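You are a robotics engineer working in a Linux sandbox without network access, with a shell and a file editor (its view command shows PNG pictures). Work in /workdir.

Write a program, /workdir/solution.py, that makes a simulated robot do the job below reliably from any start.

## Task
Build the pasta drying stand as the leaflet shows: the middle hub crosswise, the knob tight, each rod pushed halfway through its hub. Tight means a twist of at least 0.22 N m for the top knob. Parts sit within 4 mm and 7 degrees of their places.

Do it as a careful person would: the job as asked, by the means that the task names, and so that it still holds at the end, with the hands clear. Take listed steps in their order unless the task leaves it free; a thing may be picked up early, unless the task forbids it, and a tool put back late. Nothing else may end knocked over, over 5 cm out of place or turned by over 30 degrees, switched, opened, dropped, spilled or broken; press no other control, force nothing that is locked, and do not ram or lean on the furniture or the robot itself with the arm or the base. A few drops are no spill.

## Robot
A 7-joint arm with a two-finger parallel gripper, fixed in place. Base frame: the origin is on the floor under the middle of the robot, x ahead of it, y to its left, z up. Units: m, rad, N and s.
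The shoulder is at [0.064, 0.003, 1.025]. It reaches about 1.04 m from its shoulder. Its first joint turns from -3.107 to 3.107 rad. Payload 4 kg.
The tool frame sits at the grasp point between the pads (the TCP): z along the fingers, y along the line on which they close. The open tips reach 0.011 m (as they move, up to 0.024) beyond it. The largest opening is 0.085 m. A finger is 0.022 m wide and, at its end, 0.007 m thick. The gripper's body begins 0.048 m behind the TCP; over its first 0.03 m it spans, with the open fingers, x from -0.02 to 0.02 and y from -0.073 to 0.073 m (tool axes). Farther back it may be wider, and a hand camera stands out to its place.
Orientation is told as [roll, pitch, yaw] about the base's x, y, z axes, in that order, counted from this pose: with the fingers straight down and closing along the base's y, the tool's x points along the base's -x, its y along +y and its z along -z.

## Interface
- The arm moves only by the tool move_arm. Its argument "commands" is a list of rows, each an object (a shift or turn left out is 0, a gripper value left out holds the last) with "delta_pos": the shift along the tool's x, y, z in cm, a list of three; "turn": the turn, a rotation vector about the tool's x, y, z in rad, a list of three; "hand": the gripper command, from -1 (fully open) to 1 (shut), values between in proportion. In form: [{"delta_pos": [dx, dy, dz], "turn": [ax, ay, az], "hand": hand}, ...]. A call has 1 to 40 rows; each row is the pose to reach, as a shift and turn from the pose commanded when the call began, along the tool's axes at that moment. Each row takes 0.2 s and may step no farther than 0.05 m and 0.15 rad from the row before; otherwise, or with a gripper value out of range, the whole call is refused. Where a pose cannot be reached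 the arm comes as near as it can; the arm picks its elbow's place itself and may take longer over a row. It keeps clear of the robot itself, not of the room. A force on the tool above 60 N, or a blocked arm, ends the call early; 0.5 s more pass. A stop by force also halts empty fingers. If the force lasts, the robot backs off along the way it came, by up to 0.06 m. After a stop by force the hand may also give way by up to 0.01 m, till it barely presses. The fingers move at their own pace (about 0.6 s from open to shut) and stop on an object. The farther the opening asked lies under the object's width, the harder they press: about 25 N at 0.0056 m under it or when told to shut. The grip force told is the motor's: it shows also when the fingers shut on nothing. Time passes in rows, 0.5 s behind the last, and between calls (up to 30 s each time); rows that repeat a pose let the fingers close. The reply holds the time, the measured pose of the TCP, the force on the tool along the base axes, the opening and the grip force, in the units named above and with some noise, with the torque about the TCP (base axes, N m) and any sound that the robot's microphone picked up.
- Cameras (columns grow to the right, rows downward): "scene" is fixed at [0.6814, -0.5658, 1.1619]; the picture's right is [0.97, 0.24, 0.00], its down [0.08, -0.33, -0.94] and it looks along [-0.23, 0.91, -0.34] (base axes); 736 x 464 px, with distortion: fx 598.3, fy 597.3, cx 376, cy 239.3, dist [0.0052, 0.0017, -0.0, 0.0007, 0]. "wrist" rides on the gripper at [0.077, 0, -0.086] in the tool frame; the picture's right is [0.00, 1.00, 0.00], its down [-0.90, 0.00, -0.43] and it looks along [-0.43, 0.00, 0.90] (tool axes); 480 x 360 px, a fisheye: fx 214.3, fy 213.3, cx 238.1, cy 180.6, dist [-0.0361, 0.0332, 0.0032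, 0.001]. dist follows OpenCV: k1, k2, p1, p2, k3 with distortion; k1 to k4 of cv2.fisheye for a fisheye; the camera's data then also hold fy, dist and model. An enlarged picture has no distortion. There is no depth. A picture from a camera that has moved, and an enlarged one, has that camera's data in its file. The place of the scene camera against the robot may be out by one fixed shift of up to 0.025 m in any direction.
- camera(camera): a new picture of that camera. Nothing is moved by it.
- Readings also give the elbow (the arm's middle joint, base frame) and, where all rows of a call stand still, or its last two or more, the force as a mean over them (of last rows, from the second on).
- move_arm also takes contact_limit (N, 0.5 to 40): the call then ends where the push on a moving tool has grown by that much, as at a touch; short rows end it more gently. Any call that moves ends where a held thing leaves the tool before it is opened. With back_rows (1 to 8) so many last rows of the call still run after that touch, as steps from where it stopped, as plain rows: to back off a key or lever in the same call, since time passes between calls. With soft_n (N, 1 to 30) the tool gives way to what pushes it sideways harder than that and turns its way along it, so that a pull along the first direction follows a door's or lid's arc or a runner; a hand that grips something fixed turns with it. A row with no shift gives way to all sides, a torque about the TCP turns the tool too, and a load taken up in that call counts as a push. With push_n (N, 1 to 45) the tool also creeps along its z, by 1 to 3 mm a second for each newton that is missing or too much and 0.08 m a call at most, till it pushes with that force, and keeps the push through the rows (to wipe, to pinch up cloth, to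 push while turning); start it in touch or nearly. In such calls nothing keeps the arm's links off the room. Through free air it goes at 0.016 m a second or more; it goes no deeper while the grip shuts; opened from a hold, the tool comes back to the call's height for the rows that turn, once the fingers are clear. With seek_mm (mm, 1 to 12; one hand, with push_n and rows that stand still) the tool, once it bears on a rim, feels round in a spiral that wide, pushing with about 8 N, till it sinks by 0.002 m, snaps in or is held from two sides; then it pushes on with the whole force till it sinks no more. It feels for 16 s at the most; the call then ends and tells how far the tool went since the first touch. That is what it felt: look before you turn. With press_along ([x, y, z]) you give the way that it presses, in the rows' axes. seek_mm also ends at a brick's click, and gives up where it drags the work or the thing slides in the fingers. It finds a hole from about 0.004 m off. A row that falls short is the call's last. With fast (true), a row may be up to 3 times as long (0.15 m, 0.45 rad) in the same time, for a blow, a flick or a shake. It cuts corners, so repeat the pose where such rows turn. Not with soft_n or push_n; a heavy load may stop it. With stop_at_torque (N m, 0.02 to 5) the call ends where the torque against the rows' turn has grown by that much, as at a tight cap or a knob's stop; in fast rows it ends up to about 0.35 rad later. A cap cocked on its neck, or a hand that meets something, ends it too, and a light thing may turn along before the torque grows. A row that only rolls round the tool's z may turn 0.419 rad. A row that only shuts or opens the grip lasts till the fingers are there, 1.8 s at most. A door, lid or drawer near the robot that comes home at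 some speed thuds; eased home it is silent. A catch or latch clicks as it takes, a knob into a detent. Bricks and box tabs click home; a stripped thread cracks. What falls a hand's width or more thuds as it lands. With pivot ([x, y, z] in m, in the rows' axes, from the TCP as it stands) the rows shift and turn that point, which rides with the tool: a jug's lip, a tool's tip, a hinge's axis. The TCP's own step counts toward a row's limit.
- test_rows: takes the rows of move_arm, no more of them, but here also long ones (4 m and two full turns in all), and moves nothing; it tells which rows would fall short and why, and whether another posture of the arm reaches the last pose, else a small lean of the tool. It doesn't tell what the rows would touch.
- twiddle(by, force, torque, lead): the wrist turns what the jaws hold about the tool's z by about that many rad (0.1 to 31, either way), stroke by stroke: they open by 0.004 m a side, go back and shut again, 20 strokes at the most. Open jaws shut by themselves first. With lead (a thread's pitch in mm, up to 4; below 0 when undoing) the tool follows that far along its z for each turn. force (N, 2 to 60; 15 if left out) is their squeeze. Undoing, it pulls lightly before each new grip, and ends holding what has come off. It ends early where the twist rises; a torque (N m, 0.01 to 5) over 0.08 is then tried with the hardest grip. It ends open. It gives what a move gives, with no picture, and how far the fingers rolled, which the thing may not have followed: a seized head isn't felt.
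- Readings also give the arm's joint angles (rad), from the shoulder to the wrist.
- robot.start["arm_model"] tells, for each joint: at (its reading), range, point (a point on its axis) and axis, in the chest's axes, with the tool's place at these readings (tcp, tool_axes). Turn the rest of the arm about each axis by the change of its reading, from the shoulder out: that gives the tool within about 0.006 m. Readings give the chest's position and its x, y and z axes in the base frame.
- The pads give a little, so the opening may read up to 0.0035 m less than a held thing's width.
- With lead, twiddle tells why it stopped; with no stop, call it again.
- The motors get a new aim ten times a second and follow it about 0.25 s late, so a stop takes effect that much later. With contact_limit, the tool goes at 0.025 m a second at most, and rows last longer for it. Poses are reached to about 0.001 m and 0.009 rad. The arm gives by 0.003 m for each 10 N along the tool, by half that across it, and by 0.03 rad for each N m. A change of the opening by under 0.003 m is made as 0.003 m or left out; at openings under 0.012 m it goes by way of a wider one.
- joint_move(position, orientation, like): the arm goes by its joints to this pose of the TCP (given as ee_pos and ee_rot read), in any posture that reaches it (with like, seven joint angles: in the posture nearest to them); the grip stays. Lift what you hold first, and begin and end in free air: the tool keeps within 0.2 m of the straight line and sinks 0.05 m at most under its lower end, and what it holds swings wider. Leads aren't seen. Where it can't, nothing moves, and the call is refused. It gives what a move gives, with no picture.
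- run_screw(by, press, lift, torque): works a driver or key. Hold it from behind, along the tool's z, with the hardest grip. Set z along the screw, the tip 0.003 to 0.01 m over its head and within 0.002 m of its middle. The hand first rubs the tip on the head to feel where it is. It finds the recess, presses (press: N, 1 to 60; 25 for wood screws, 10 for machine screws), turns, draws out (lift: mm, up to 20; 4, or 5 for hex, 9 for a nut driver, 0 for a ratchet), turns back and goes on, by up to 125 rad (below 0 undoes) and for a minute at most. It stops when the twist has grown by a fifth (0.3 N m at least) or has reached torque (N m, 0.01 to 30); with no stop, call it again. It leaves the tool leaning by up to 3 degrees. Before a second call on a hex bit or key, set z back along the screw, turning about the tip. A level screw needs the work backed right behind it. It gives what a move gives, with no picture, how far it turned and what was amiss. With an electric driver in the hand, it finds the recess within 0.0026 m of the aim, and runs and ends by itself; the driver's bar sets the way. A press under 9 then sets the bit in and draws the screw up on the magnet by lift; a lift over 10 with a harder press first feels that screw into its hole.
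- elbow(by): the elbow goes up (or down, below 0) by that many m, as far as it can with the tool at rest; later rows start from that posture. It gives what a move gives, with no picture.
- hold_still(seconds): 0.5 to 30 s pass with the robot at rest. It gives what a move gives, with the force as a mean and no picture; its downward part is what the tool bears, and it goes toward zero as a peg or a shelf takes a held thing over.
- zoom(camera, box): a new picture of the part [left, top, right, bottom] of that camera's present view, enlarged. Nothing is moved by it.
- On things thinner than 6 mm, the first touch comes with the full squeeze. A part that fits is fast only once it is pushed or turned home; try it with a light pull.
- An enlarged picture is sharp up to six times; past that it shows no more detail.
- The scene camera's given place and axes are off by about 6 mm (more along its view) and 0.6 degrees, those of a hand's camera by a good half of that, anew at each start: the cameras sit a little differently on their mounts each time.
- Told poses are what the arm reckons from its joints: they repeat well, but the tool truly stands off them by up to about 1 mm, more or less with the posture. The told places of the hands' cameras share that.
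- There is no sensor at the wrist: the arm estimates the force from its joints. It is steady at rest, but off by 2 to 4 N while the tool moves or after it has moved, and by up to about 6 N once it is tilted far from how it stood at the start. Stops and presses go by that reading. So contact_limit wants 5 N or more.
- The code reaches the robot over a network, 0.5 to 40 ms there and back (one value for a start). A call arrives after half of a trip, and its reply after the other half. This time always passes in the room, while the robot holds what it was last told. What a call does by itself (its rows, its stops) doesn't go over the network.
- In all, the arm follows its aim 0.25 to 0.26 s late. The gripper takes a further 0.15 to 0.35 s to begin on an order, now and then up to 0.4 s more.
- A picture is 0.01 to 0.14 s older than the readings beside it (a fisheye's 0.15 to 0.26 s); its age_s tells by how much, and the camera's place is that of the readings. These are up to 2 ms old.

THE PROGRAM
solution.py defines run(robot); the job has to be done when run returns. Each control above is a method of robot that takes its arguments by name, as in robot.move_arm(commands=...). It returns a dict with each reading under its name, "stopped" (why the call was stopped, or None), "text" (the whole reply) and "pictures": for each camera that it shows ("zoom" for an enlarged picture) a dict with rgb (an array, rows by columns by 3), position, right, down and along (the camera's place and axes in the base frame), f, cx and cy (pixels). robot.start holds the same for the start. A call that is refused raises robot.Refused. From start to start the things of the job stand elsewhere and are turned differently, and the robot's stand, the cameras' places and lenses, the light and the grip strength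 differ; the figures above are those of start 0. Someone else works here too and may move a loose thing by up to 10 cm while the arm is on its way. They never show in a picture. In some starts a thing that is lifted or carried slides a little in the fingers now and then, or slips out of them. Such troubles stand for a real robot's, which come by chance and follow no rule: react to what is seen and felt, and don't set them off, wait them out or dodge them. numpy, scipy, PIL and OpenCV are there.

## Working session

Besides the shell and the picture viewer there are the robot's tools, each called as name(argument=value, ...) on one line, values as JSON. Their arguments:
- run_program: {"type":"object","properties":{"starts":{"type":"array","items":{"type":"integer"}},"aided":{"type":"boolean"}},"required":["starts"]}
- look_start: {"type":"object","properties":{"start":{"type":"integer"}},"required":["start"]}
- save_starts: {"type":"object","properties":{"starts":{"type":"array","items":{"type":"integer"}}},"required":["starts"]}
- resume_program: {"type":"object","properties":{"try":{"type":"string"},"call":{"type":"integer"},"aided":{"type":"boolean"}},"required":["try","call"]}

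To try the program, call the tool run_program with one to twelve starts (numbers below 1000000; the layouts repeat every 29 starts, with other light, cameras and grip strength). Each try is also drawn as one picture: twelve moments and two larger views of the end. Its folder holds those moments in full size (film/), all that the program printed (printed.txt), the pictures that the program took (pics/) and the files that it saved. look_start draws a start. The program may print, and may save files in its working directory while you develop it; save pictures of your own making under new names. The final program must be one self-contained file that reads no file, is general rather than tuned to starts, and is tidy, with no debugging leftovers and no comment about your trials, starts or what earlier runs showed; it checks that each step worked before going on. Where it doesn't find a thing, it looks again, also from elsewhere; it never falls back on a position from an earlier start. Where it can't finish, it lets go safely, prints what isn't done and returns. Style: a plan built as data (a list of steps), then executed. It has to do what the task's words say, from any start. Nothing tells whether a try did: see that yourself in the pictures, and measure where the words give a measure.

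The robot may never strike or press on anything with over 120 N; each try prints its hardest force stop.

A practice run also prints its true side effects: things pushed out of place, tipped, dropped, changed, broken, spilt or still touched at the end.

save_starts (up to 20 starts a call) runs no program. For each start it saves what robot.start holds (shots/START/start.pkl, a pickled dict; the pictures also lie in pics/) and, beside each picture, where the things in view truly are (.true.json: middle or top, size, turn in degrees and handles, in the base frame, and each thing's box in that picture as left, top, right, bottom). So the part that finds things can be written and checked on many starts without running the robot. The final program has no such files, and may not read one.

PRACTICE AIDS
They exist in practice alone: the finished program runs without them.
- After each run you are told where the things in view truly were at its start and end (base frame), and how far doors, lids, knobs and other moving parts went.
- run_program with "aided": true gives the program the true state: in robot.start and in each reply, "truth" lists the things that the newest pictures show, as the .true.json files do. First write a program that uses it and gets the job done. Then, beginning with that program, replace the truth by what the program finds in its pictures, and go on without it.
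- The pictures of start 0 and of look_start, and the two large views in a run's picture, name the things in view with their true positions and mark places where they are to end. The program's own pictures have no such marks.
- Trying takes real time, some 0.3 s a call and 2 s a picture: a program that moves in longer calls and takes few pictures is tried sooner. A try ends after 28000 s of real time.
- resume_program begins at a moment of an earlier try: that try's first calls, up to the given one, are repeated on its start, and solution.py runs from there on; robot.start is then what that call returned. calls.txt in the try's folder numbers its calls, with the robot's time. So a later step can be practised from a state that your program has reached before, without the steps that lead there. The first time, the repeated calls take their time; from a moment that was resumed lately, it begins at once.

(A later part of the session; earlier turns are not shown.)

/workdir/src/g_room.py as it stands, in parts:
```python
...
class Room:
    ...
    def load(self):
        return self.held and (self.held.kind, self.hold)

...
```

```bash
cd /workdir && cat src/h_scout.py src/i_hand.py
```

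```text
# ---------------------------------------------------------------- finding things

WORK_HEIGHT = 0.85
LOOKING_DOWN = 0.44
DRIFT = 0.35
CALIBRATION = [(0, 0.35, 0.35), (1.2, 0.35, 0.35), (0, 0, 0.35), (-1.2, 0.35, 0.35), (0, 0.6, 0.17)]


class Scout:
    """Moves about and looks, to keep the things of the room where they truly are."""

    def __init__(self, robot):
        self.robot, self.arm = robot, Arm(robot)
        self.camera, self.room = Camera(robot, self.arm), Room(self.arm)

    def mind_grip(self):
        """Raises Trouble if the held part has left the hand."""
        arm, room = self.arm, self.room
        if arm.stopped:
            arm.rest()
        if room.held and arm.width < SIZE[room.held.kind].min() - 0.005:
            room.held = None
            raise Trouble("the part slipped out of the fingers")

    def right_elbow(self):
        """Sets the elbow, which drifts aside as the tool moves, back on top."""
        arm = self.arm
        if DRIFT < arm.drift < QUARTER and abs(arm.joints[1]) > 0.2:
            arm.read(self.robot.elbow(by=0.3))
        if arm.drift > DRIFT and self.room.gap() > 0.01 + 0.04 * min(arm.drift, 1.5) ** 2:
            arm.swing(arm.pose)

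    def go(self, pose):
        arm = self.arm
        for goal in along_path([arm.pose, *self.room.route(pose)], 0.16, 1.2)[1:]:
            self.right_elbow()
            arrived = arm.follow([goal])
            self.mind_grip()
            if not arrived or norm(arm.pose[:3] - goal[:3]) > 0.006:
                raise Trouble("the hand did not get where it should")

    def sights(self, target, distance, slant, but=()):
        """Goes to one place after another that shows a target, at a slant from straight down."""
        arm, room, tried = self.arm, self.room, []
        poses = np.array([
            self.camera.pose_for(target, far * distance, heading, lean, slant + LOOKING_DOWN - lean)
            for far, heading, lean in itertools.product(
                (1, 1.3, 1.7), arm.pose[3] + np.arange(16) * np.pi / 8, (0.2, LOOKING_DOWN, 0.75))
            if -0.15 < slant + LOOKING_DOWN - lean < 0.62])
        eyes = (tool_frame(poses) @ self.camera.mount)[:, :3, 3]
        gaps = room.clearance(poses, arm.width, room.obstacles() + room.tops, room.load)
        free = (arm.ease(poses) > 0.05) & (gaps > 0.02)
        costs = [arm.effort(pose) + 6 * norm(eye - target) for pose, eye in zip(poses, eyes)]
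        for index in np.argsort(costs):
            if (free[index] and all(abs(wrap(poses[index, 3] - heading)) > 0.9 for heading in tried)
                    and not any(thing.hides(target[None], eyes[index], 0.01)[0]
                                for thing in room.in_sight(room.held, *but))):
                tried.append(poses[index, 3])
                self.go(poses[index])
                yield

    def overlook(self, azimuth):
        """Goes high up, from where the camera looks straight down on the work."""
        arm = self.arm
        pose = np.r_[arm.shoulder + 0.36 * toward(azimuth) + 0.125 * Z, azimuth, 0, LOOKING_DOWN]
        if self.room.tops:
            self.go(pose)
        else:
            arm.shift(max(pose[2] - arm.pose[2], 0) * Z)
        if not arm.swing(pose):
            arm.follow([pose])

    def spot_foot(self):
        """Looks round for the foot, first where the scene camera looks."""
        scene = self.robot.start["pictures"]["scene"]
        eye, along = np.array(scene["position"]), np.array(scene["along"])
        azimuth = self.arm.azimuth(eye + along * (WORK_HEIGHT - eye[2]) / min(along[2], -0.1))
        for turn in (0, 0.6, -0.6, 1.2, -1.2, 1.8, -1.8):
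            self.overlook(azimuth + turn)
            view = self.camera.wide()
            foot, score = best_fit(spot_feet(view), view, [0.01, 0.01, 0.02, 0, 0, 0], reach=0.01)
            if score > 0.45:
                foot, score = best_fit(foot.spins(), self.camera.close_up(foot.position + 0.1 * Z, 0.13),
                                       [0.01, 0.01, 0.02, 0, 0, 0.1], reach=0.01)
            if score > 0.45:
                return foot, view
        raise Trouble("the foot is not to be seen")

    def calibrate(self):
        """Measures the foot, and with it the camera's place on the hand, from several sides."""
        arm, camera, foot = self.arm, self.camera, self.room.foot
        views = []
        for turn, lean, above in CALIBRATION:
            pose = camera.pose_for(foot.position + POST_TOP * Z, 0.17,
                                   arm.azimuth(foot.position) + turn, lean, above)
            if arm.ease(pose)[0] > 0:
                self.go(pose)
                views.append(camera.close_up(foot.position + 0.04 * Z, 0.13))
        if len(views) < 2:
            raise Trouble("the foot is out of reach")
        adjust = partial(fit, foot, views, [0.01, 0.01, 0.01, 0, 0, 0.1],
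                         mount_spread=[0.004] * 3 + [0.007] * 3)
        adjust(reach=0.015)
        foot.place = best_fit(foot.spins(), views[0], [0.002, 0.002, 0.002, 0, 0, 0.1])[0].place
        adjust(reach=0.008)
        score = adjust(reach=0.002)
        if score < 0.75:
            raise Trouble("the foot's outline does not fit")
        camera.mount = views[0].mount

    def find_stand(self):
        """Finds the foot, the board that it stands on and the leaflet."""
        room = self.room
        room.foot, view = self.spot_foot()
        room.leaflet = spot_leaflet(view, room.foot)[0]
        self.calibrate()
        view.mount = self.camera.mount
        for _ in itertools.chain([None], self.sights(room.foot.position, 0.5, 0.2, [room.foot])):
            view = view or self.camera.wide()
            leaflet, score = spot_leaflet(view, room.foot)
            room.leaflet = leaflet if score > 0.5 else None
            room.board, score = spot_board(view, room.foot, room.in_sight())
            if score > 0.5:
                room.tops = [room.board, Thing("table", room.board.place)]
                return
            view = None
        raise Trouble("the board is not to be seen")

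    def scan(self):
        """Adds the missing parts that are to be seen from here to the loose ones."""
        room, camera = self.room, self.camera
        view, level = camera.wide(), room.foot.position[2]
        for colour, kinds in (("red", ("hub", "knob")), ("pale", ("collar",))):
            alike = [thing for thing in room.in_sight() if thing.solids[0].colour in (colour, "pale")
                     and (colour == "pale" or thing is not room.foot)]
            spots = spot_blobs(view, colour, level + 0.022, alike)
            for spot in [spot for spot in spots if room.board.distance(spot) < 0.2][:10]:
                wanted = [kind for kind in kinds if room.missing(kind)]
                if wanted and all(thing.distance(spot) > 0.008 for thing in room.loose + room.stack
                                  if thing.kind != "rod"):
                    part, score = identify(camera.close_up(spot, 0.06), wanted, spot,
                                           room.rest_heights(spot), room.in_sight())
                    if score > 0.7:
                        room.loose.append(part)
        if room.missing("rod"):
            for rod in spot_rods(view, level + RACK_HEIGHT, room.in_sight())[:12]:
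                if room.missing("rod") and room.is_over_board(rod) and self.measure_rod(
                        rod, np.arange(-5, 6) * 0.006) > 0.85 and all(
                        other.distance(rod.position) > 0.003 for other in room.loose):
                    room.loose.append(rod)

    def search(self, kinds):
        """Looks from one place after another, till all parts of these kinds are known."""
        arm, room = self.arm, self.room
        lengthwise = [placed(room.board.place, [x, y, 0]) for y in (0, 0.2, -0.2) for x in (-0.25, 0, 0.25)]
        nearest = sorted(lengthwise[:3], key=lambda spot: norm(spot - arm.pose[:3]))
        tours = [self.sights(spot, 0.42, 0, room.in_sight()) for spot in nearest + lengthwise[3:]]
        for tour in tours + tours[:3]:
            if not any(map(room.missing, kinds)):
                return
            for _ in itertools.islice(tour, 1):
                self.scan()

    def measure_rod(self, rod, slides=(0,)):
        """Fits a lying rod to what the camera sees of it; gives the score."""
        view = self.camera.close_up(self.camera.rod_in_view(rod), 0.02 + max(slides))
        choose = partial(best_fit, view=view, spread=[0.003, 0.005, 0.01, 0.03, 0.015, 0],
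                         others=self.room.in_sight(rod), axes=rod.place[:3, :3], reach=0.005)
        best = choose([rod.moved(aside * rod.place[:3, 1], yaw * Z)
                       for aside in (-0.006, 0, 0.006) for yaw in (-0.025, 0, 0.025)])[0]
        best, score = choose([best.moved(along * best.axis) for along in slides])
        rod.place = best.place
        return score

    def measure_depth(self, rod):
        """Fits a rod ahead of the fingers to much enlarged views, where its width tells its depth."""
        others = self.room.in_sight(rod)
        points = self.camera.rod_in_view(rod, others)
        points = points[placed(inverse(self.arm.place), points)[:, 0] > 0.025]
        if len(points) > 4:
            views = [self.camera.close_up(point, 0.018) for point in points[[0, len(points) // 2, -1]]]
            found = rod.moved()
            if fit(found, views, [0.02, 0.002, 0.005, 0.01, 0.15, 0], others,
                   rod.place[:3, :3], reach=0.002) > 0.6:
                rod.place = found.place

    def measure_end(self, rod):
        """Slides a rod along itself till its nearest end in view fits; tells whether one does."""
        others = self.room.in_sight(rod)
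        ends = [rod.position + along * rod.axis for along in (-0.14, 0.14)]
        ends = [end for end in ends
                if self.camera.shows(end + np.outer([-0.015, 0, 0.015], rod.axis), others).all()]
        if not ends:
            return False
        view = self.camera.close_up(min(ends, key=lambda end: norm(end - self.arm.pose[:3])), 0.025)
        guesses = [rod.moved(along * rod.axis) for along in np.arange(-4, 5) * 0.004]
        best, score = best_fit(guesses, view, [0.0005, 0.003, 0.003, 0, 0, 0], others,
                               axes=rod.place[:3, :3], reach=0.003)
        if score > 0.7:
            rod.place = rod.moved(rod.axis * ((best.position - rod.position) @ rod.axis)).place
        return score > 0.7

    def look_again(self, part):
        """Measures a loose part anew; forgets it, and looks round, if it is no longer there."""
        room = self.room
        is_loose = part in room.loose
        if part.kind == "rod":
            found = self.measure_rod(part) > 0.7
            if found:
                self.measure_end(part)
            if found and is_loose:
                self.measure_depth(part)
        else:
            view = self.camera.close_up(part.position, 0.06)
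            found = fit(part, [view], [0.003, 0.003, 0.001, 0, 0, 0.1], room.in_sight(part)) > 0.78
            if not found:
                other, score = identify(view, [part.kind], part.position,
                                        room.rest_heights(part.position), room.in_sight(part))
                found = score > 0.68
                part.place = other.place if found else part.place
        if not found:
            room.forget(part)
        if not found and is_loose:
            self.scan()
            self.search([part.kind])
        return found

    def measure_stand(self, view):
        """Corrects the stand's place by a view of it from near."""
        room = self.room
        foot = room.foot.moved()
        score = fit(foot, [view], [0.002, 0.002, 0, 0, 0, 0.02], room.in_sight(room.foot), reach=0.003)
        if score < 0.6:
            raise StandMoved
        room.move_stand(foot.place)

    def find_stand_again(self):
        """Looks from above for the foot, which is no longer where it was."""
        room = self.room
        for _ in self.sights(room.foot.position, 0.45, 0, room.in_sight()):
            view, heading = self.camera.wide(), heading_of(room.foot.place[:3, 0])
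            foot, score = best_fit(likeliest([room.foot], view, grid(0.13, 0.005), [room.held] * bool(room.held)),
                                   view, [0.01, 0.01, 0, 0, 0, 0], reach=0.01)
            if score > 0.45:
                foot, score = best_fit(foot.spins(), self.camera.close_up(foot.position + 0.1 * Z, 0.13),
                                       [0.005, 0.005, 0, 0, 0, 0.1])
            if score > 0.45:
                turn = wrap(heading_of(foot.place[:3, 0]) - heading, QUARTER)
                return room.move_stand(frame(foot.position, (heading + turn) * Z))


# ---------------------------------------------------------------- handling parts

DEPTHS = (0.012, 0.016, 0.020, 0.024)
MANNERS = {"collar": dict(leans=(0.35, 0.5, 0.2), depths=DEPTHS),
           "hub": dict(leans=(0.35, 0.5, 0.2), depths=DEPTHS),
           "knob": dict(leans=(0, 0.15, 0.35), depths=(0.010, 0.014, 0.018)),
           "rod": dict(leans=(0.44, 0.6, 0.28), depths=(0.012, 0.014), offsets=(0.02,))}
ANY_MANNER = dict.fromkeys(SIZE, dict(leans=(0, 0.18, -0.18, 0.35, -0.35, 0.7, 0.87, -0.7),
                                      depths=(0.004, 0.008, *DEPTHS)))
ANY_MANNER["rod"] = dict(leans=(0, 0.18, 0.44), depths=(0.008, 0.012, 0.016, 0.019, 0.0205),
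                         offsets=(0, 0.045, -0.045))
SLACK = 0.014


class Hand(Scout):
    """Takes parts and lets them go. A function ways(grasp) tells where a part so held can go."""

    def choose(self, parts, manner, ways):
        """The best grasp, of any of the parts, that leaves a way to go on; or None."""
        grasps = [grasp for part in parts for grasp in self.room.grasps(part, **manner)]
        best, least = None, np.inf
        for grasp in sorted(grasps, key=lambda grasp: grasp.cost):
            if grasp.cost < least:
                cost = grasp.cost + min((way.cost for way in ways(grasp)), default=np.inf)
                if cost < least:
                    best, least = grasp, cost
        return best

    def open_ways(self, ways):
        """The ways that the held part can go, the best first."""
        arm, room = self.arm, self.room
        grasp = Grasp(0, room.held, arm.pose, room.hold, arm.width, arm.width + SLACK)
        return sorted((way for way in ways(grasp) if way.cost < np.inf),
                      key=lambda way: way.cost + arm.effort(way.poses[0]) / 2)

    def best_way(self, ways):
        return next(iter(self.open_ways(ways)), None)

    def feel(self, shift, limit=6, step=0.003):
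        """Shifts the tool slowly; tells whether it met nothing."""
        free = self.arm.shift(shift, step, contact_limit=limit)
        self.mind_grip()
        return free

    def close_on(self, grasp):
        """Goes down from the hover onto a part and grips it."""
        arm, room = self.arm, self.room
        if arm.follow([grasp.pose], 0.006, contact_limit=8):
            arm.open_to(0)
            if -0.005 < arm.width - grasp.width < 0.003:
                miss = inverse(arm.place) @ tool_frame(grasp.pose)
                room.forget(grasp.part)
                room.held = grasp.part
                room.hold = frame(miss[:3, 3] * (X + Z), turn_of(miss) * Y) @ grasp.hold
                return
            arm.open_to(grasp.opening)
        arm.follow([backed(arm.pose, HOVER)])
        if grasp.part in room.loose:
            room.forget(grasp.part)
        raise Trouble("the fingers did not close on the part")

    def grip(self, parts, manner, ways):
        """Grips one of the parts that parts() lists, after a look from just above it.

        Tells whether any of them can be gripped in this manner.
        """
        arm, seen = self.arm, None
        for _ in range(10):
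            grasp = seen and self.choose([seen], manner, ways) or self.choose(parts(), manner, ways)
            if not grasp:
                return False
            hover = backed(grasp.pose, HOVER)
            is_near = grasp.part is seen and arm.effort(hover) < 0.06
            if abs(arm.width - grasp.opening) > 0.003:
                arm.open_to(grasp.opening)
            self.go(hover)
            if is_near:
                self.close_on(grasp)
                return True
            seen = grasp.part if self.look_again(grasp.part) else None
        raise Trouble("the part keeps moving")

    def lift(self):
        """Lifts the held part straight up; off the post, if it is on it."""
        offset = placed(self.arm.place, self.room.hold[:3, 3]) - self.room.foot.position
        self.arm.shift((STUD_TOP + 0.025 - offset[2] if norm(offset[:2]) < 0.008 else 0.045) * Z, 0.02)
        self.mind_grip()

    def measure_hold(self, *also):
        """Measures how the part lies in the fingers, in a view that shows other points too."""
        arm, room = self.arm, self.room
        arm.rest()
        self.mind_grip()
        others, part, axes = room.in_sight(room.held), room.held, arm.place[:3, :3]
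        points = self.camera.rod_in_view(part) if part.kind == "rod" else part.corners
        view = self.camera.close_up(np.vstack([points, *also]), 0.014)
        slid = [part.moved(shift, pitch * axes[:, 1]) for pitch in (0, -0.25, 0.25)
                for shift in grid(0.006, 0.006, axes.T[::2])]
        scores = np.array([fit(guess, [view], [0.003, 0.0005, 0.003, 0.005, 0.08, 0.005], others, axes)
                           for guess in slid])
        doubts = [10 * norm(guess.position - part.position)
                  + 0.2 * norm(turn_of(guess.place @ inverse(part.place))) for guess in slid]
        best = np.argmax(scores - doubts)
        if scores[best] < 0.55:
            raise Trouble("the held part is not to be made out")
        part.place = slid[best].place
        room.hold = inverse(arm.place) @ part.place
        if part.kind == "rod":
            self.measure_depth(part)
            room.hold = inverse(arm.place) @ part.place
        return view

    def release(self, away=HOVER):
        """Opens the fingers a little and draws them back; gives the part, where it was let go."""
        arm, room = self.arm, self.room
        part, room.held = room.held, None
        part.place = arm.place @ room.hold
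        arm.open_to(arm.width + SLACK)
        arm.follow([backed(arm.pose, away)], 0.02)
        return part

    def resting_places(self, grasp):
        """The ways to put a part down: a rod on the rack, others on the board, upright if possible."""
        arm, room, kind, hold = self.arm, self.room, grasp.part.kind, grasp.hold
        if kind == "rod":
            places = [slot @ frame(turn=flip * np.pi * X) for slot in room.rack for flip in (0, 1)]
        else:
            upright = hold[:3, 2] if abs(hold[1, 2]) < 0.7 else hold[:3, 0]
            leans = wrap(np.arctan2(upright[0], -upright[2]) + np.arange(4) * QUARTER)
            places = []
            for spot, lean, heading in itertools.product(
                    room.free_spots(grasp.part), leans[np.abs(leans) < 1.2], np.arange(-2, 3) * np.pi / 4):
                turn = (tool_frame([0, 0, 0, arm.azimuth(spot) + heading, 0, lean]) @ hold)[:3, :3]
                places.append(frame(spot + Z * (np.abs(turn[2]) @ SIZE[kind]) / 2, turn))
        for place in places:
            pose = shifted(arm.pose_of(place @ inverse(hold)), 0.001 * Z)
            poses = [shifted(pose, 0.03 * Z), pose, backed(pose, HOVER)]
            up = {"rod": 1, "knob": place[2, 2]}.get(kind, abs(place[2, 2]))
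            cost = 5 * (1 - up) + room.strain(poses, grasp)
            if cost < np.inf and room.clearance(pose, 0, room.in_sight(grasp.part), (kind, hold)) > 0.004:
                yield Way(cost, place, poses)

    def set_down(self, is_handy=bool):
        """Puts the held part down, if possible at a place where is_handy(part) holds."""
        ways = self.open_ways(self.resting_places)
        if not ways:
            raise Trouble("there is no place to put the part")
        way = next((way for way in ways if is_handy(Thing(self.room.held.kind, way.place))), ways[0])
        self.go(way.poses[0])
        self.feel(way.poses[1][:3] - self.arm.pose[:3])
        self.room.loose.append(self.release())

    def fetch(self, kind, ways):
        """Gets a part into the hand so that it has a way to go on, turning it over if need be."""
        room = self.room

        def parts():
            return [part for part in room.loose if part.kind == kind]

        for _ in range(4):
            if room.held and room.held.kind == kind and self.best_way(ways):
                return
            if room.held:
                self.measure_hold()
                self.set_down(lambda part: self.choose([part], MANNERS[kind], ways))
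            self.search([kind])
            if not (self.grip(parts, MANNERS[kind], ways)
                    or self.grip(parts, ANY_MANNER[kind], self.resting_places)):
                break
            self.lift()
        raise Trouble(f"no {kind} can be taken")
```

```bash
cd /workdir && cat src/j_job.py; cat dev/trace.py; cat dev/lib.py dev/kin.py
```

```text
# ---------------------------------------------------------------- the job

STACK = ["collar", "hub", "collar", "hub", "collar", "hub", "knob"]
KNOB_LEVEL = len(STACK) - 1
HOLES = [(f"{which} rod of the {name} hub", level, side)
         for name, level in (("lowest", 1), ("middle", 3), ("top", 5))
         for which, side in (("first", 1), ("second", -1))]
KNOB_TORQUE, KNOB_LEAD = 0.35, 1.25
DROOP = 0.03
FINGERTIPS = 0.018
ROLLS = (0, 0.35, -0.35)
STROKE_MANNER = dict(leans=(0.44, 0.6, 0.28), depths=(0.008,), rolls=ROLLS,
                     offsets=(-0.11, -0.12, -0.09, -0.07, -0.05, -0.03, -0.01))
ASIDE = [(0, 0), (0, 0), (1, 0), (-1, 0), (0, 1), (0, -1)]
TRIES = 8


def seat_height(level):
    heights = [SIZE[kind][2] for kind in STACK[:level + 1]]
    return SOCKET_TOP + sum(heights) - heights[-1] / 2


def rod_frame(position, ahead):
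    return frame(position, heading_of(ahead) * Z) @ frame(turn=QUARTER * Y)


class Job(Hand):
    """The steps of the plan, each with its check. Every step can be begun anew after a Trouble."""

    def __init__(self, robot):
        super().__init__(robot)
        self.is_tight = False
        self.begun = set()                  # the holes that a rod has been brought to

    # ---- getting ready

    def survey(self):
        room = self.room
        if not room.tops:
            self.find_stand()
        self.search(COUNT)
        room.rack = [rod.place.copy() for rod in room.loose if rod.kind == "rod"
                     and rod.position[2] - room.foot.position[2] > RACK_HEIGHT - 0.006]
        room.fixtures[1:] = [Thing("rails", place) for place in room.rack]
        if room.rack:
            self.face_foot(min(room.rack, key=lambda place: norm(place[:3, 3] - room.foot.position)))

    def face_foot(self, slot):
        """Picks the post's face for the lowest hub, so that its rods do not hang over the rack."""
        foot = self.room.foot
        yaw = heading_of(foot.place[:3, 0])
        wanted = heading_of(slot[:3, 2]) + QUARTER
        foot.place = frame(foot.position, (yaw + round((wanted - yaw) / QUARTER) * QUARTER) * Z)

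    def is_surveyed(self):
        return self.room.missing(STACK[0]) < COUNT[STACK[0]]

    # ---- collars and hubs

    def seats(self, level, grasp):
        """The ways to bring a part onto the post: a pose to look from, the entry, and the end."""
        arm, room, kind = self.arm, self.room, STACK[level]
        half = SIZE[kind][2] / 2
        if kind == "knob":
            yaws, end = np.arange(12) * np.pi / 6, STUD_TOP - 0.007 + half
        else:
            yaws = QUARTER * (np.arange(4) if kind == "collar" else np.array([0, 2]) + level // 2)
            end = max(seat_height(level) + 0.001, POST_TOP - 0.012 - half)
        for yaw in yaws:
            place = room.foot.place @ frame(end * Z, yaw * Z)
            if (place @ inverse(grasp.hold))[2, 2] > -0.5:
                return
            last = arm.pose_of(place @ inverse(grasp.hold))
            entry = shifted(last, (STUD_TOP + 0.005 + half - end) * Z)
            poses = [shifted(entry, 0.003 * Z - 0.045 * toward(entry[3])), entry, last]
            if abs(last[4]) < 0.3 and -0.2 < last[5] < 1:
                yield Way(room.strain(poses, grasp), place, poses)

    def put_on_post(self, level):
        """Leads a part over the top of the post; the hand still holds it then."""
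        arm, room, kind = self.arm, self.room, STACK[level]
        ways = partial(self.seats, level)
        rim, depth = (STUD_TOP, 0.005) if kind == "knob" else (POST_TOP, 0.008)
        for aside in ASIDE:
            self.fetch(kind, ways)
            self.go(self.best_way(ways).poses[0])
            self.measure_stand(self.measure_hold(room.foot.position + POST_TOP * Z))
            way = self.best_way(ways)
            if not way:
                continue
            self.go(way.poses[1])
            bottom = placed(room.hold, -SIZE[kind][2] / 2 * Z)
            mouth = placed(room.foot.place, [*np.multiply(aside, 0.0015), rim])
            if self.feel(mouth + 0.004 * Z - placed(arm.place, bottom)):
                arm.aim(bottom, mouth + 0.004 * Z)
                self.feel(-(0.004 + depth) * Z, step=0.002)
                if placed(arm.place, bottom)[2] < mouth[2] - depth + 0.002:
                    self.feel((way.poses[2][2] - arm.pose[2]) * Z, limit=8, step=0.005)
                    return
            arm.shift((way.poses[1][2] - arm.pose[2]) * Z)
        raise Trouble("the part does not go onto the post")

    def thread(self, level):
        room = self.room
        if len(room.stack) == level:
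            self.put_on_post(level)
            part = self.release()
            part.place = frame(room.foot.position + seat_height(level) * Z,
                               heading_of(part.place[:3, 0]) * Z)
            room.stack.append(part)

    def is_seated(self, level):
        """Looks for the part on its seat; one that hangs higher counts as loose again."""
        room = self.room
        part = room.stack[level]
        for _ in itertools.islice(self.sights(part.position, 0.2, 0.6, room.in_sight()), 3):
            found = part.moved()
            score = fit(found, [self.camera.close_up(part.position, 0.045)],
                        [0.001, 0.001, 0.003, 0.01, 0.01, 0.05], room.in_sight(part))
            if score > 0.6 and norm(found.position - part.position) < 0.003:
                return True
        room.stack.remove(part)
        guesses = [part.moved(height * Z) for height in np.arange(0.006, 0.3 - seat_height(level), 0.006)]
        view = self.camera.close_up([guesses[0].position, guesses[-1].position], 0.04)
        found, score = best_fit(guesses, view, [0.002, 0.002, 0.005, 0.1, 0.1, 0.2], room.in_sight())
        if score > 0.7:
            room.loose.append(found)
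        return False

    # ---- the knob

    def knob_gap(self):
        """Measures how far the knob is still above its seat."""
        room = self.room
        knob, seat = room.stack[KNOB_LEVEL], room.foot.position + seat_height(KNOB_LEVEL) * Z
        guesses = [Thing("knob", frame(seat + gap * Z)) for gap in (0, 0.004, 0.008)]
        found, score = best_fit(guesses, self.camera.close_up(seat, 0.035),
                                [0.0005, 0.0005, 0.003, 0.02, 0.02, 0], room.in_sight(knob))
        if score < 0.55:
            room.stack.remove(knob)
            raise Trouble("the knob is not on the post")
        knob.place = frame(np.r_[seat[:2], found.position[2]])
        return found.position[2] - seat[2]

    def surround_knob(self):
        """Sets the open fingers round the knob, as upright as the arm's reach lets it."""
        arm = self.arm
        point = self.room.stack[KNOB_LEVEL].position + 0.010 * Z
        poses = [np.r_[point, arm.azimuth(point), 0, lean] for lean in np.arange(0, 0.2, 0.01)]
        pose = next((pose for pose in poses if arm.ease(pose)[0] > -0.05), poses[-1])
        if norm(arm.pose[:3] - point) > 0.015:
            arm.open_to(SIZE["knob"][0] + SLACK)
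            self.go(backed(pose, 0.035))
        arm.follow([pose], 0.01)
        arm.aim(0 * Z, point)

    def screw_knob(self):
        arm, room = self.arm, self.room
        if len(room.stack) == KNOB_LEVEL:
            self.put_on_post(KNOB_LEVEL)
            room.stack.append(self.release(away=0))
        self.is_tight = False
        for _ in range(8):
            self.surround_knob()
            arm.read(self.robot.twiddle(by=31, force=15, torque=KNOB_TORQUE, lead=KNOB_LEAD))
            resists = "torque" in (arm.stopped or "")
            if self.knob_gap() < 0.002 and resists:
                self.is_tight = True
                break
        azimuth = arm.azimuth(arm.pose)
        arm.follow([np.r_[arm.pose[:3], azimuth, 0, 0.05], np.r_[arm.pose[:3] + 0.045 * Z, azimuth, 0, 0.25]])
        self.overlook(azimuth)

    def is_knob_tight(self):
        return self.is_tight and self.is_seated(KNOB_LEVEL)

    # ---- rods

    def hole(self, level, side):
        return placed(self.room.stack[level].place, side * HOLE_OFFSET * X)

    def entries(self, level, side, grasp):
        """The ways to bring a rod through a hole: a pose to look from, the entry, and the end."""
        arm, room = self.arm, self.room
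        hole, hub = self.hole(level, side), room.stack[level]
        for sign, roll in itertools.product((1, -1), ROLLS):
            ahead = sign * hub.place[:3, 1]
            place = rod_frame(hole - SIZE["rod"][2] / 2 * ahead, ahead) @ frame(turn=roll * Z)
            pose = arm.pose_of(place @ inverse(grasp.hold))
            poses = [shifted(pose, depth * ahead + rise * Z)
                     for depth, rise in ((-0.046, 0.075), (-0.036, 0), (0.018, 0))]
            gaps = room.clearance(poses, grasp.width, room.obstacles(grasp.part, hub), ("rod", grasp.hold))
            if gaps.min() > 0.002:
                yield Way(2 * abs(roll) + room.strain(poses, grasp), place, poses)

    def measure_hub(self, level):
        """The hub of a level as it is seen from here, or None."""
        hub = self.room.stack[level]
        found, score = best_fit([hub.moved()], self.camera.close_up(hub.corners, 0.01),
                                [0.003, 0.003, 0, 0, 0, 0.05], self.room.in_sight(hub))
        return found if score > 0.5 else None

    def push_rod(self, level, shift):
        """Pushes the held rod along; tells whether it slid, and the stand stayed where it was."""
        hub = self.room.stack[level]
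        if not self.feel(shift, step=0.004):
            return False
        if self.camera.shows(hub.corners).sum() < 4:
            return True
        found = self.measure_hub(level)
        return bool(found) and norm(found.position - hub.position) < 0.003

    def rod_in_hole(self, level, side, offset):
        """A rod with its middle at an offset from a hole; it droops if that is outside the hub."""
        ahead = self.room.stack[level].place[:3, 1]
        along = offset @ ahead
        droop = DROOP * np.sign(along) * (abs(along) > SIZE["hub"][1] / 2)
        return Thing("rod", rod_frame(self.hole(level, side), ahead) @ frame(turn=droop * Y)
                     @ frame(along * Z))

    def leave_rod(self, level, side):
        offset = self.release().position - self.hole(level, side)
        self.room.rods[level, side] = self.rod_in_hole(level, side, offset)

    def start_rod(self, level, side):
        """Leads a rod's tip through its hole, and lets it rest there."""
        arm, room = self.arm, self.room
        ways = partial(self.entries, level, side)
        for aside in ASIDE:
            self.fetch("rod", ways)
            self.go(self.best_way(ways).poses[0])
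            self.measure_hold()
            hub = self.measure_hub(level)
            if not hub:
                raise StandMoved
            room.stack[level].place = hub.place
            way = self.best_way(ways)
            if not way:
                continue
            self.go(way.poses[1])
            tip, ahead = placed(room.hold, SIZE["rod"][2] / 2 * Z), way.place[:3, 2]
            before = self.hole(level, side) - 0.024 * ahead
            arm.aim(tip, before + way.place[:3, :2] @ np.multiply(aside, 0.002))
            self.begun.add((level, side))
            if self.push_rod(level, 0.014 * ahead) and self.push_rod(level, 0.028 * ahead):
                return self.leave_rod(level, side)
            arm.follow([way.poses[1]], 0.01)
            if room.hold[2, 3] - room.hold[0, 3] * room.hold[2, 2] > FINGERTIPS:
                break
        self.set_down()
        raise Trouble("the rod does not go into its hole")

    def find_in_hole(self, level, side):
        """Looks whether a rod that has got lost is in a hole, and how far."""
        room = self.room
        for _ in itertools.islice(self.sights(self.hole(level, side), 0.36, 0.2, room.in_sight()), 2):
            guesses = [self.rod_in_hole(level, side, along * room.stack[level].place[:3, 1])
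                       for along in np.arange(-0.155, 0.16, 0.01)]
            view = self.camera.close_up([guesses[0].position, guesses[-1].position], 0.1)
            rod, score = best_fit(guesses, view, [0.001, 0.001, 0.005, 0.02, 0.02, 0],
                                  room.in_sight(), axes=guesses[0].place[:3, :3])
            if score > 0.7:
                room.rods[level, side] = rod
                return

    def strokes(self, level, side, grasp):
        """The ways to level a rod and push it toward its middle; the longer ones cost less."""
        hole, place = self.hole(level, side), tool_frame(grasp.pose) @ grasp.hold
        ahead = self.room.stack[level].place[:3, 1]
        ahead = ahead * np.sign(ahead @ place[:3, 2])
        along = (place[:3, 3] - hole) @ ahead
        first = self.arm.pose_of(rod_frame(hole + along * ahead, ahead) @ inverse(grasp.hold))
        for share in (1, 0.8, 0.65, 0.5, 0.35):
            last = shifted(first, -share * along * ahead)
            strain = self.room.strain([first, (first + last) / 2, last, backed(last, HOVER)], grasp)
            yield Way((share < 1) + 3 * (1 - share) + strain, place, [first, last])

    def stroke(self, level, side):
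        """Grips a rod anew and pushes it on, as far toward its middle as the hand can."""
        arm, room = self.arm, self.room
        ways = partial(self.strokes, level, side)
        if not self.grip(lambda: [rod for hole, rod in room.rods.items() if hole == (level, side)],
                         STROKE_MANNER, ways):
            raise Trouble("the rod cannot be gripped")
        way = self.best_way(ways)
        if way:
            arm.follow([way.poses[0]])
            count = int(norm(way.poses[1] - way.poses[0]) / 0.045) + 1
            for pose in np.linspace(*way.poses, count + 1)[1:]:
                before = arm.pose
                if not self.push_rod(level, pose[:3] - arm.pose[:3]):
                    arm.follow([before], 0.005)
                    break
        self.leave_rod(level, side)

    def off_centre(self, level, side):
        rod = self.room.rods[level, side]
        return abs((rod.position - self.hole(level, side)) @ rod.axis)

    def fit_rod(self, level, side):
        room = self.room
        if (level, side) not in room.rods and (level, side) in self.begun and room.missing("rod"):
            self.find_in_hole(level, side)
        if (level, side) not in room.rods:
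            self.start_rod(level, side)
        for _ in range(4):
            if self.off_centre(level, side) > 0.002:
                self.stroke(level, side)

    def is_centred(self, level, side):
        """Looks at an end of the rod; a rod that is not to be seen counts as lost."""
        rod = self.room.rods[level, side]
        ends = sorted((rod.position + along * rod.axis for along in (-0.14, 0.14)),
                      key=lambda end: norm(end - self.arm.pose[:3]))
        tours = [itertools.islice(self.sights(end, 0.2, 0.35, [rod]), 2) for end in ends]
        is_near = norm(ends[0] - self.arm.pose[:3]) < 0.1
        for _ in itertools.chain([None] * int(is_near), *tours):
            if self.measure_end(rod):
                return self.off_centre(level, side) <= 0.002
        self.room.forget(rod)
        return False

    def fit_rods(self):
        for _, *hole in HOLES:
            self.fit_rod(*hole)

    def are_centred(self):
        return all(self.is_centred(*hole) for _, *hole in HOLES)

    # ---- the end

    def withdraw(self):
        if self.room.held:
            self.set_down()
        if self.room.tops:
            self.overlook(self.arm.azimuth(self.room.foot.position))
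        self.arm.open_to(0.085)

    def is_clear(self):
        return self.room.clearance(self.arm.pose, self.arm.width, self.room.obstacles())[0] > 0.03

    def carry_out(self, step):
        """Does a step till its check passes; tells whether it did."""
        has_moved = False
        for _ in range(TRIES):
            try:
                if has_moved:
                    self.find_stand_again()
                    has_moved = False
                step.action(self, *step.arguments)
                if step.check(self, *step.arguments):
                    return True
            except (Trouble, self.robot.Refused) as trouble:
                print(f"{step.what}: {trouble}")
                has_moved |= isinstance(trouble, StandMoved)
        return False


Step = namedtuple("Step", "what action check arguments")
PLAN = [
    Step("find the foot and the parts", Job.survey, Job.is_surveyed, ()),
    Step("put the first collar on the post", Job.thread, Job.is_seated, (0,)),
    Step("put the lowest hub on the post", Job.thread, Job.is_seated, (1,)),
    Step("put the second collar on the post", Job.thread, Job.is_seated, (2,)),
    Step("put the middle hub on the post, crosswise", Job.thread, Job.is_seated, (3,)),
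    Step("put the third collar on the post", Job.thread, Job.is_seated, (4,)),
    Step("put the top hub on the post", Job.thread, Job.is_seated, (5,)),
    Step("screw the knob on, tight", Job.screw_knob, Job.is_knob_tight, ()),
    *[Step(f"push the {name} halfway through", Job.fit_rod, Job.is_centred, hole) for name, *hole in HOLES],
    Step("see that every rod is still halfway through", Job.fit_rods, Job.are_centred, ()),
    Step("draw the hand clear", Job.withdraw, Job.is_clear, ()),
]


def run(robot):
    job = Job(robot)
    for number, step in enumerate(PLAN):
        if not job.carry_out(step):
            job.carry_out(PLAN[-1])
            print("Not done: " + "; ".join(left.what for left in PLAN[number:-1] or PLAN[-1:]))
            return
    print("The stand is built.")


# ---- dev tracing
import pickle as _pickle, time as _time, traceback as _tb, sys as _sys
np.set_printoptions(precision=1, suppress=True, linewidth=200)
_L = open('log.txt', 'w'); _Q = open('q.txt', 'w'); _S = dict(t=0, n=0, depth=0, truth=None, job=None, views=[], t0=_time.time(), quiet=0)
_NAMES = {'marble foot': 'foot', 'collar': 'collar', 'hub': 'hub', 'top knob': 'knob', 'drying rod': 'rod'}
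def _log(*a): print('%6.1f #%d %s' % (_S['t'], _S['n'], ' ' * _S['depth']), *a, file=_L, flush=True)
def _err(thing):
    T = [t for t in _S['truth'] or [] if _NAMES.get(t['name']) == thing.kind]
    if not T: return ''
    c = lambda t: np.array(t['centre']) - (0.138 * Z if thing.kind == 'foot' else 0)
    t = min(T, key=lambda t: norm(c(t) - thing.position))
    extra = ''
    if thing.kind == 'rod' and 'foot_top_z' in t:
        lo, hi = t['foot_top_z']; ends = sorted(thing.position[2] + s * 0.14 * thing.axis[2] for s in (-1, 1))
        extra = ' ends %s' % (np.array([ends[0] - lo - 0.005, ends[1] - hi + 0.005]) * 1000)
    return 'err %s tilt %s' % ((thing.position - c(t)) * 1000, t['tilt']) + extra
class _Robot:
    def __init__(s, r): s.r, s.start, s.Refused = r, r.start, r.Refused
    def __getattr__(s, name):
        def call(**kw):
            _S['n'] += 1; r = getattr(s.r, name)(**kw); _S['t'] = r.get('t', _S['t'])
            if r.get('truth'): _S['truth'] = r['truth']
            if r.get('stopped') or r.get('heard') or name == 'twiddle':
                _log('!!', name, (r.get('stopped') or '').replace('the force on the tool changed by as much as was asked', 'CONTACT').split(';')[0], r.get('heard'), r.get('ee_pos'), r.get('grip_width'), r.get('fingers rolled', ''), r.get('joint angles') if name == 'twiddle' else '')
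            if name in ('move_arm', 'joint_move', 'elbow', 'twiddle'):
                print(_S['n'], name, len(kw.get('commands', ())), r.get('ee_pos'), r.get('joint angles'), r.get('contact_force'), r.get('grip_width'), [l for l in r['text'].split('\n') if 'out of reach' in l], file=_Q, flush=True)
            if name in ('camera', 'zoom'): _S['pic'] = list(r['pictures'].values())[0]
            return r
        return call
def _wrap(cls, name, show=lambda a: ''):
    f = getattr(cls, name)
    def g(self, *a, **k):
        _log(name, show(a)); _S['depth'] += 1
        try: return f(self, *a, **k)
        except Trouble as e:
            if not getattr(e, 'seen', 0): _log('TROUBLE', e); e.seen = 1
            raise
        finally: _S['depth'] -= 1
    setattr(cls, name, g)
_P = lambda p: '%s %s' % (np.round(p[:3] * 1000).astype(int), np.round(np.degrees(p[3:])).astype(int))
_wrap(Scout, 'go', lambda a: _P(a[0]))
_wrap(Job, 'carry_out', lambda a: '===== %s (real %d)' % (a[0].what, _time.time() - _S['t0']))
_wrap(Hand, 'close_on', lambda a: '%s %s w %.3f cost %.2f' % (a[0].part.kind, _P(a[0].pose), a[0].width, a[0].cost))
for _n in _TRACED: _wrap(next(c for c in (Scout, Hand, Job) if _n in c.__dict__), _n)
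def _keep(f):
    def g(self, *a):
        v = f(self, *a); p = dict(_S['pic']); p['png'] = cv2.imencode('.jpg', p.pop('rgb'), [1, 96])[1].tobytes(); v.number = len(_S['views'])
        _S['views'].append(dict(pic=p, place=v.tool.copy(), mount=v.mount.copy(), width=v.width, truth=_S['truth'], n=_S['n'], fits=[]))
        return v
    return g
Camera.wide, Camera.close_up = _keep(Camera.wide), _keep(Camera.close_up)
def _note(what, thing, first, view, score, others):
    _log('%s v%d %s %.2f' % (what, view.number, thing.kind, score), thing.position * 1000, 'moved', (thing.position - first[:3, 3]) * 1000,
         np.degrees(turn_of(thing.place @ inverse(first))), _err(thing))
    _S['views'][view.number]['fits'].append(dict(kind=thing.kind, place=thing.place.copy(), first=first, score=score, mount=view.mount.copy(), others=[(o.kind, o.place.copy()) for o in others]))
_fit, _best_fit, _identify = fit, best_fit, identify
def fit(thing, views, spread, others=(), *a, **k):
    first = thing.place.copy(); score = _fit(thing, views, spread, others, *a, **k)
    _S.setdefault('fits', []).append((thing.position.copy(), score))
    if not _S['quiet']: _note('fit', thing, first, views[0], score, others)
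    return score
def best_fit(guesses, view, spread, others=(), **k):
    first = guesses[len(guesses) // 2].place.copy() if guesses else None
    _S['quiet'] += 1; thing, score = _best_fit(guesses, view, spread, others, **k); _S['quiet'] -= 1
    if thing and not _S['quiet']: _note('best/%d' % len(guesses), thing, first, view, score, others)
    return thing, score
def identify(view, kinds, position, heights, others):
    _S['quiet'] += 1; thing, score = _identify(view, kinds, position, heights, others); _S['quiet'] -= 1
    if thing: _note('identify', thing, frame(position), view, score, others)
    return thing, score
_md = Scout.measure_depth
def _md2(self, rod):
    _log('before', _err(rod)); q = _S['quiet']; _S['quiet'] = 0
    try: _md(self, rod)
    finally: _S['quiet'] = q
Scout.measure_depth = _md2
_mh = Hand.measure_hold
def _mh2(self, *a):
    self.room.in_sight(); first = self.arm.place @ self.room.hold; _S['quiet'] += 1; _S['fits'] = []
    try: v = _mh(self, *a)
    finally: _S['quiet'] -= 1
    t = Thing(self.room.held.kind, self.arm.place @ self.room.hold)
    _note('hold', t, first, v, min(_S['fits'], key=lambda f: norm(f[0] - t.position))[1], self.room.in_sight(self.room.held))
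    return v
Hand.measure_hold = _mh2
_run = run
def run(robot):
    try: _run(_Robot(robot))
    except Exception: _log(_tb.format_exc()); print(_tb.format_exc()[-600:])
    finally: _pickle.dump(_S['views'], open('views.pkl', 'wb')); _log('real', _time.time() - _S['t0'])
import sys,glob; sys.path.insert(0,'/workdir/dev')
from data import *
import time
exec(''.join(open(f).read() for f in sorted(glob.glob('/workdir/src/[a-z]_*.py'))))
np.set_printoptions(precision=2,suppress=True,linewidth=200)
MOUNT0=frame((0.077,0,-0.086),Rotation.from_matrix(np.array([[0,1,0],[-.9028,0,-.43],[-.43,0,.9028]]).T).as_matrix())
def mkview(it,mount=MOUNT0,told='tcp'):
    p=it['pic']
    tool=it['place'] if told=='tcp' else frame(p['position'],Rotation.from_matrix(np.c_[p['right'],p['down'],p['along']]).as_matrix())@inverse(MOUNT0)
    return View(p,tool,mount,it['width'])
def draw(view,things,others=(),k=1):
    im=cv2.resize(np.clip(view.rgb,0,255).astype(np.uint8),None,fx=k,fy=k,interpolation=cv2.INTER_CUBIC)
    for t in things:
        o=Outline(t,view,others)
        if len(o.points)==0: continue
        o.match(2)
        for p,w,d in zip(o.pixels,o.weights,o.offsets):
            cv2.circle(im,tuple(np.round(((p+.5)*k-.5)*16).astype(int).tolist()),16,(0,255,0) if w>.3 and abs(d)<1.2 else (0,0,255),-1,cv2.LINE_AA,4)
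    return im
NAMES={'marble foot':'foot','collar':'collar','hub':'hub','top knob':'knob','drying rod':'rod'}
def true_things(truth,kind=None):
    out=[]
    for t in truth:
        k=NAMES.get(t['name'])
        if k is None or (kind and k!=kind): continue
        c=np.array(t['centre'],float); R=Rotation.from_euler('ZX',[t['yaw'],t['tilt']],degrees=True).as_matrix()
        if k=='foot': c[2]-=0.138
        out.append(Thing(k,frame(c,R)))
    return out

def views(run):
    V=pickle.load(open(glob.glob(f'/workdir/runs/{run}/views.pkl')[0],'rb'))
    for it in V: it['pic']['rgb']=cv2.imdecode(np.frombuffer(it['pic']['png'],np.uint8),1)
    return V
def vw(it,k=-1): return View(it['pic'],it['place'],it['fits'][k]['mount'] if it['fits'] else it['mount'],it['width'])
def things_of(f): return Thing(f['kind'],f['place'].copy()),[Thing(k,p) for k,p in f['others']]
def show(V,ids,k=-1,cols=4,size=(400,400),raw=False):
    ims=[];lab=[]
    for i in ids:
        i,kk=(i if isinstance(i,tuple) else (i,k)); it=V[i]; v=vw(it,kk)
        if it['fits'] and not raw: t,o=things_of(it['fits'][kk]); ims.append(draw(v,[t],o)); lab.append('v%d %s %.2f'%(i,t.kind,it['fits'][kk]['score']))
        else: ims.append(it['pic']['rgb']); lab.append('v%d'%i)
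    sheet(ims,cols=cols,size=size,labels=lab)
class Kin:
    def __init__(s,start):
        m=start['arm_model']; s.q0=np.array(m['at']); s.lim=np.array(m['range']); s.pt=np.array(m['point'])+start['chest position']; s.ax=np.array(m['axis']); s.ax/=np.linalg.norm(s.ax,axis=1)[:,None]
        s.p0=np.array(m['tcp'])+start['chest position']; s.R0=np.array(m['tool_axes']).T
    def fk(s,q):
        R=np.eye(3); t=np.zeros(3); pts=[];axs=[]
        Rs=Rotation.from_rotvec(s.ax*(q-s.q0)[:,None]).as_matrix()
        for i in range(7):
            pts.append(R@s.pt[i]+t); axs.append(R@s.ax[i])
            Ri=Rs[i]; t=t+R@(s.pt[i]-Ri@s.pt[i]); R=R@Ri
        return frame(R@s.p0+t,R@s.R0),np.array(pts),np.array(axs)
    def ik(s,place,q,it=3,W=np.ones(7)):
        q=np.array(q,float)
        for k in range(it):
            F,pts,axs=s.fk(q); e=np.r_[place[:3,3]-F[:3,3],turn_of(place@inverse(F))]
            J=np.vstack([np.cross(axs,F[:3,3]-pts).T,axs.T])*W; dq=W*(J.T@np.linalg.solve(J@J.T+1e-5*np.eye(6),e))
            q+=dq*min(1,0.4/max(1e-9,np.abs(dq).max()))
        return q
```

```bash
cd /workdir && ls shots/ | tr '\n' ' '; ls shots/15 shots/15/* ; ls runs | tail -15; python3 - <<'E'
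import pickle,glob,numpy as np
for n in range(29):
    try: s=pickle.load(open(f'shots/{n}/start.pkl','rb'))
    except Exception as e: print(n,e); continue
    p=s['pictures']['scene']; m=s['arm_model']
    print(n,np.round(p['position'],2),np.round(p['along'],2),np.round(s['chest position'],3),np.round(np.array(m['point'][0])+s['chest position'],3))
print(s.keys())
E
```

```text
0 1 10 11 12 13 14 15 16 17 18 19 2 20 21 22 23 24 25 26 27 28 3 4 5 6 7 8 9 shots/15/start.pkl

shots/15:
pics
start.pkl

shots/15/pics:
000_scene.json
000_scene.png
000_scene.true.json
000_wrist.json
000_wrist.png
000_wrist.true.json
019_start114
020_start114
021_start100
021_start118
021_start119
021_start121
021_start122
021_start123
021_start124
021_start125
021_start126
021_start143
022_start100
022_start122
023_start100
0 [ 0.68 -0.57  1.16] [-0.23  0.91 -0.34] [0.    0.    1.025] [0.06  0.    0.896]
1 [-0.35  0.79  1.23] [ 0.81 -0.4  -0.43] [-0.     0.     1.025] [0.06  0.    0.896]
2 [-0.45  0.69  1.07] [ 0.87 -0.44 -0.2 ] [-0.    -0.     1.025] [0.06  0.    0.896]
3 [ 0.55 -0.55  1.08] [-0.09  0.97 -0.24] [-0.    -0.     1.025] [0.06  0.    0.896]
4 [ 0.77 -0.74  1.27] [-0.25  0.91 -0.32] [-0.    -0.     1.025] [ 0.06  -0.     0.896]
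5 [-0.45  0.8   1.1 ] [ 0.84 -0.48 -0.25] [-0.    -0.     1.025] [0.06  0.    0.896]
6 [ 0.67 -0.57  1.3 ] [-0.26  0.83 -0.5 ] [-0.    -0.     1.025] [ 0.06  -0.     0.896]
7 [-0.47  0.58  1.1 ] [ 0.95 -0.17 -0.24] [-0.     0.     1.025] [0.06  0.    0.896]
8 [-0.37  0.53  1.28] [ 0.83 -0.26 -0.49] [-0.    -0.     1.025] [0.06  0.    0.896]
9 [ 0.68 -0.42  1.17] [-0.27  0.89 -0.37] [0.    0.    1.025] [0.06  0.    0.896]
10 [ 0.55 -0.75  1.38] [-0.13  0.9  -0.41] [0.    0.    1.025] [0.06  0.    0.896]
11 [-0.52  0.4   1.07] [ 0.98  0.06 -0.21] [0.    0.    1.025] [0.06  0.    0.896]
12 [ 0.99 -0.75  1.23] [-0.41  0.87 -0.28] [-0.    -0.     1.025] [ 0.06  -0.     0.896]
13 [-0.82  0.42  1.34] [ 0.93  0.06 -0.35] [ 0.    -0.     1.025] [ 0.06  -0.     0.896]
14 [ 0.69 -0.7   1.37] [-0.3   0.87 -0.4 ] [-0.     0.     1.025] [0.06  0.    0.896]
15 [-0.51  0.43  1.15] [ 0.95 -0.07 -0.31] [-0.     0.     1.025] [0.06  0.    0.896]
16 [-0.37  0.79  1.28] [ 0.79 -0.38 -0.48] [-0.    -0.     1.025] [ 0.06  -0.     0.896]
17 [-0.27  0.64  1.23] [ 0.84 -0.35 -0.41] [-0.     0.     1.025] [0.06  0.    0.897]
18 [ 0.46 -0.41  1.24] [-0.06  0.9  -0.42] [-0.     0.     1.025] [0.06  0.    0.896]
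19 [-0.47  0.52  1.21] [ 0.92 -0.15 -0.35] [0.    0.    1.025] [0.06  0.    0.896]
20 [ 0.65 -0.39  1.07] [-0.35  0.91 -0.23] [-0.     0.     1.025] [0.06  0.    0.896]
21 [ 0.78 -0.65  1.37] [-0.32  0.85 -0.41] [ 0.    -0.     1.025] [ 0.06  -0.     0.896]
22 [-0.37  0.41  1.26] [ 0.88 -0.06 -0.47] [-0.     0.     1.025] [0.06  0.    0.896]
23 [ 0.55 -0.5   1.18] [ 0.    0.94 -0.34] [-0.     0.     1.025] [0.06  0.    0.896]
24 [ 0.53 -0.58  1.1 ] [-0.1   0.97 -0.23] [ 0.    -0.     1.025] [0.06  0.    0.896]
25 [ 0.54 -0.48  1.11] [-0.2   0.94 -0.28] [-0.    -0.     1.025] [ 0.06  -0.     0.896]
26 [ 0.51 -0.53  1.1 ] [-0.17  0.95 -0.25] [-0.     0.     1.025] [0.06  0.    0.896]
27 [-0.45  0.83  1.2 ] [ 0.78 -0.47 -0.41] [-0.    -0.     1.025] [ 0.06  -0.     0.896]
28 [ 0.61 -0.45  1.09] [-0.26  0.93 -0.26] [0.    0.    1.025] [0.06  0.    0.896]
dict_keys(['stopped', 'text', 't', 'ee_pos', 'ee_rot', 'contact_force', 'wrist_torque', 'grip_width', 'finger_force', 'joint angles', 'elbow', 'chest position', 'chest axes', 'pictures', 'arm_model'])
```

```bash
cd /workdir && python3 - <<'E'
import cv2,numpy as np
ims=[cv2.imread(f'shots/{n}/pics/000_scene.png') for n in (1,2,5,13,16,27)]
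ims=[cv2.resize(i,(736,464)) for i in ims]
cv2.imwrite('tmp/m.png',np.vstack([np.hstack(ims[i:i+2]) for i in (0,2,4)]))
E
```

```text
(no output)
```

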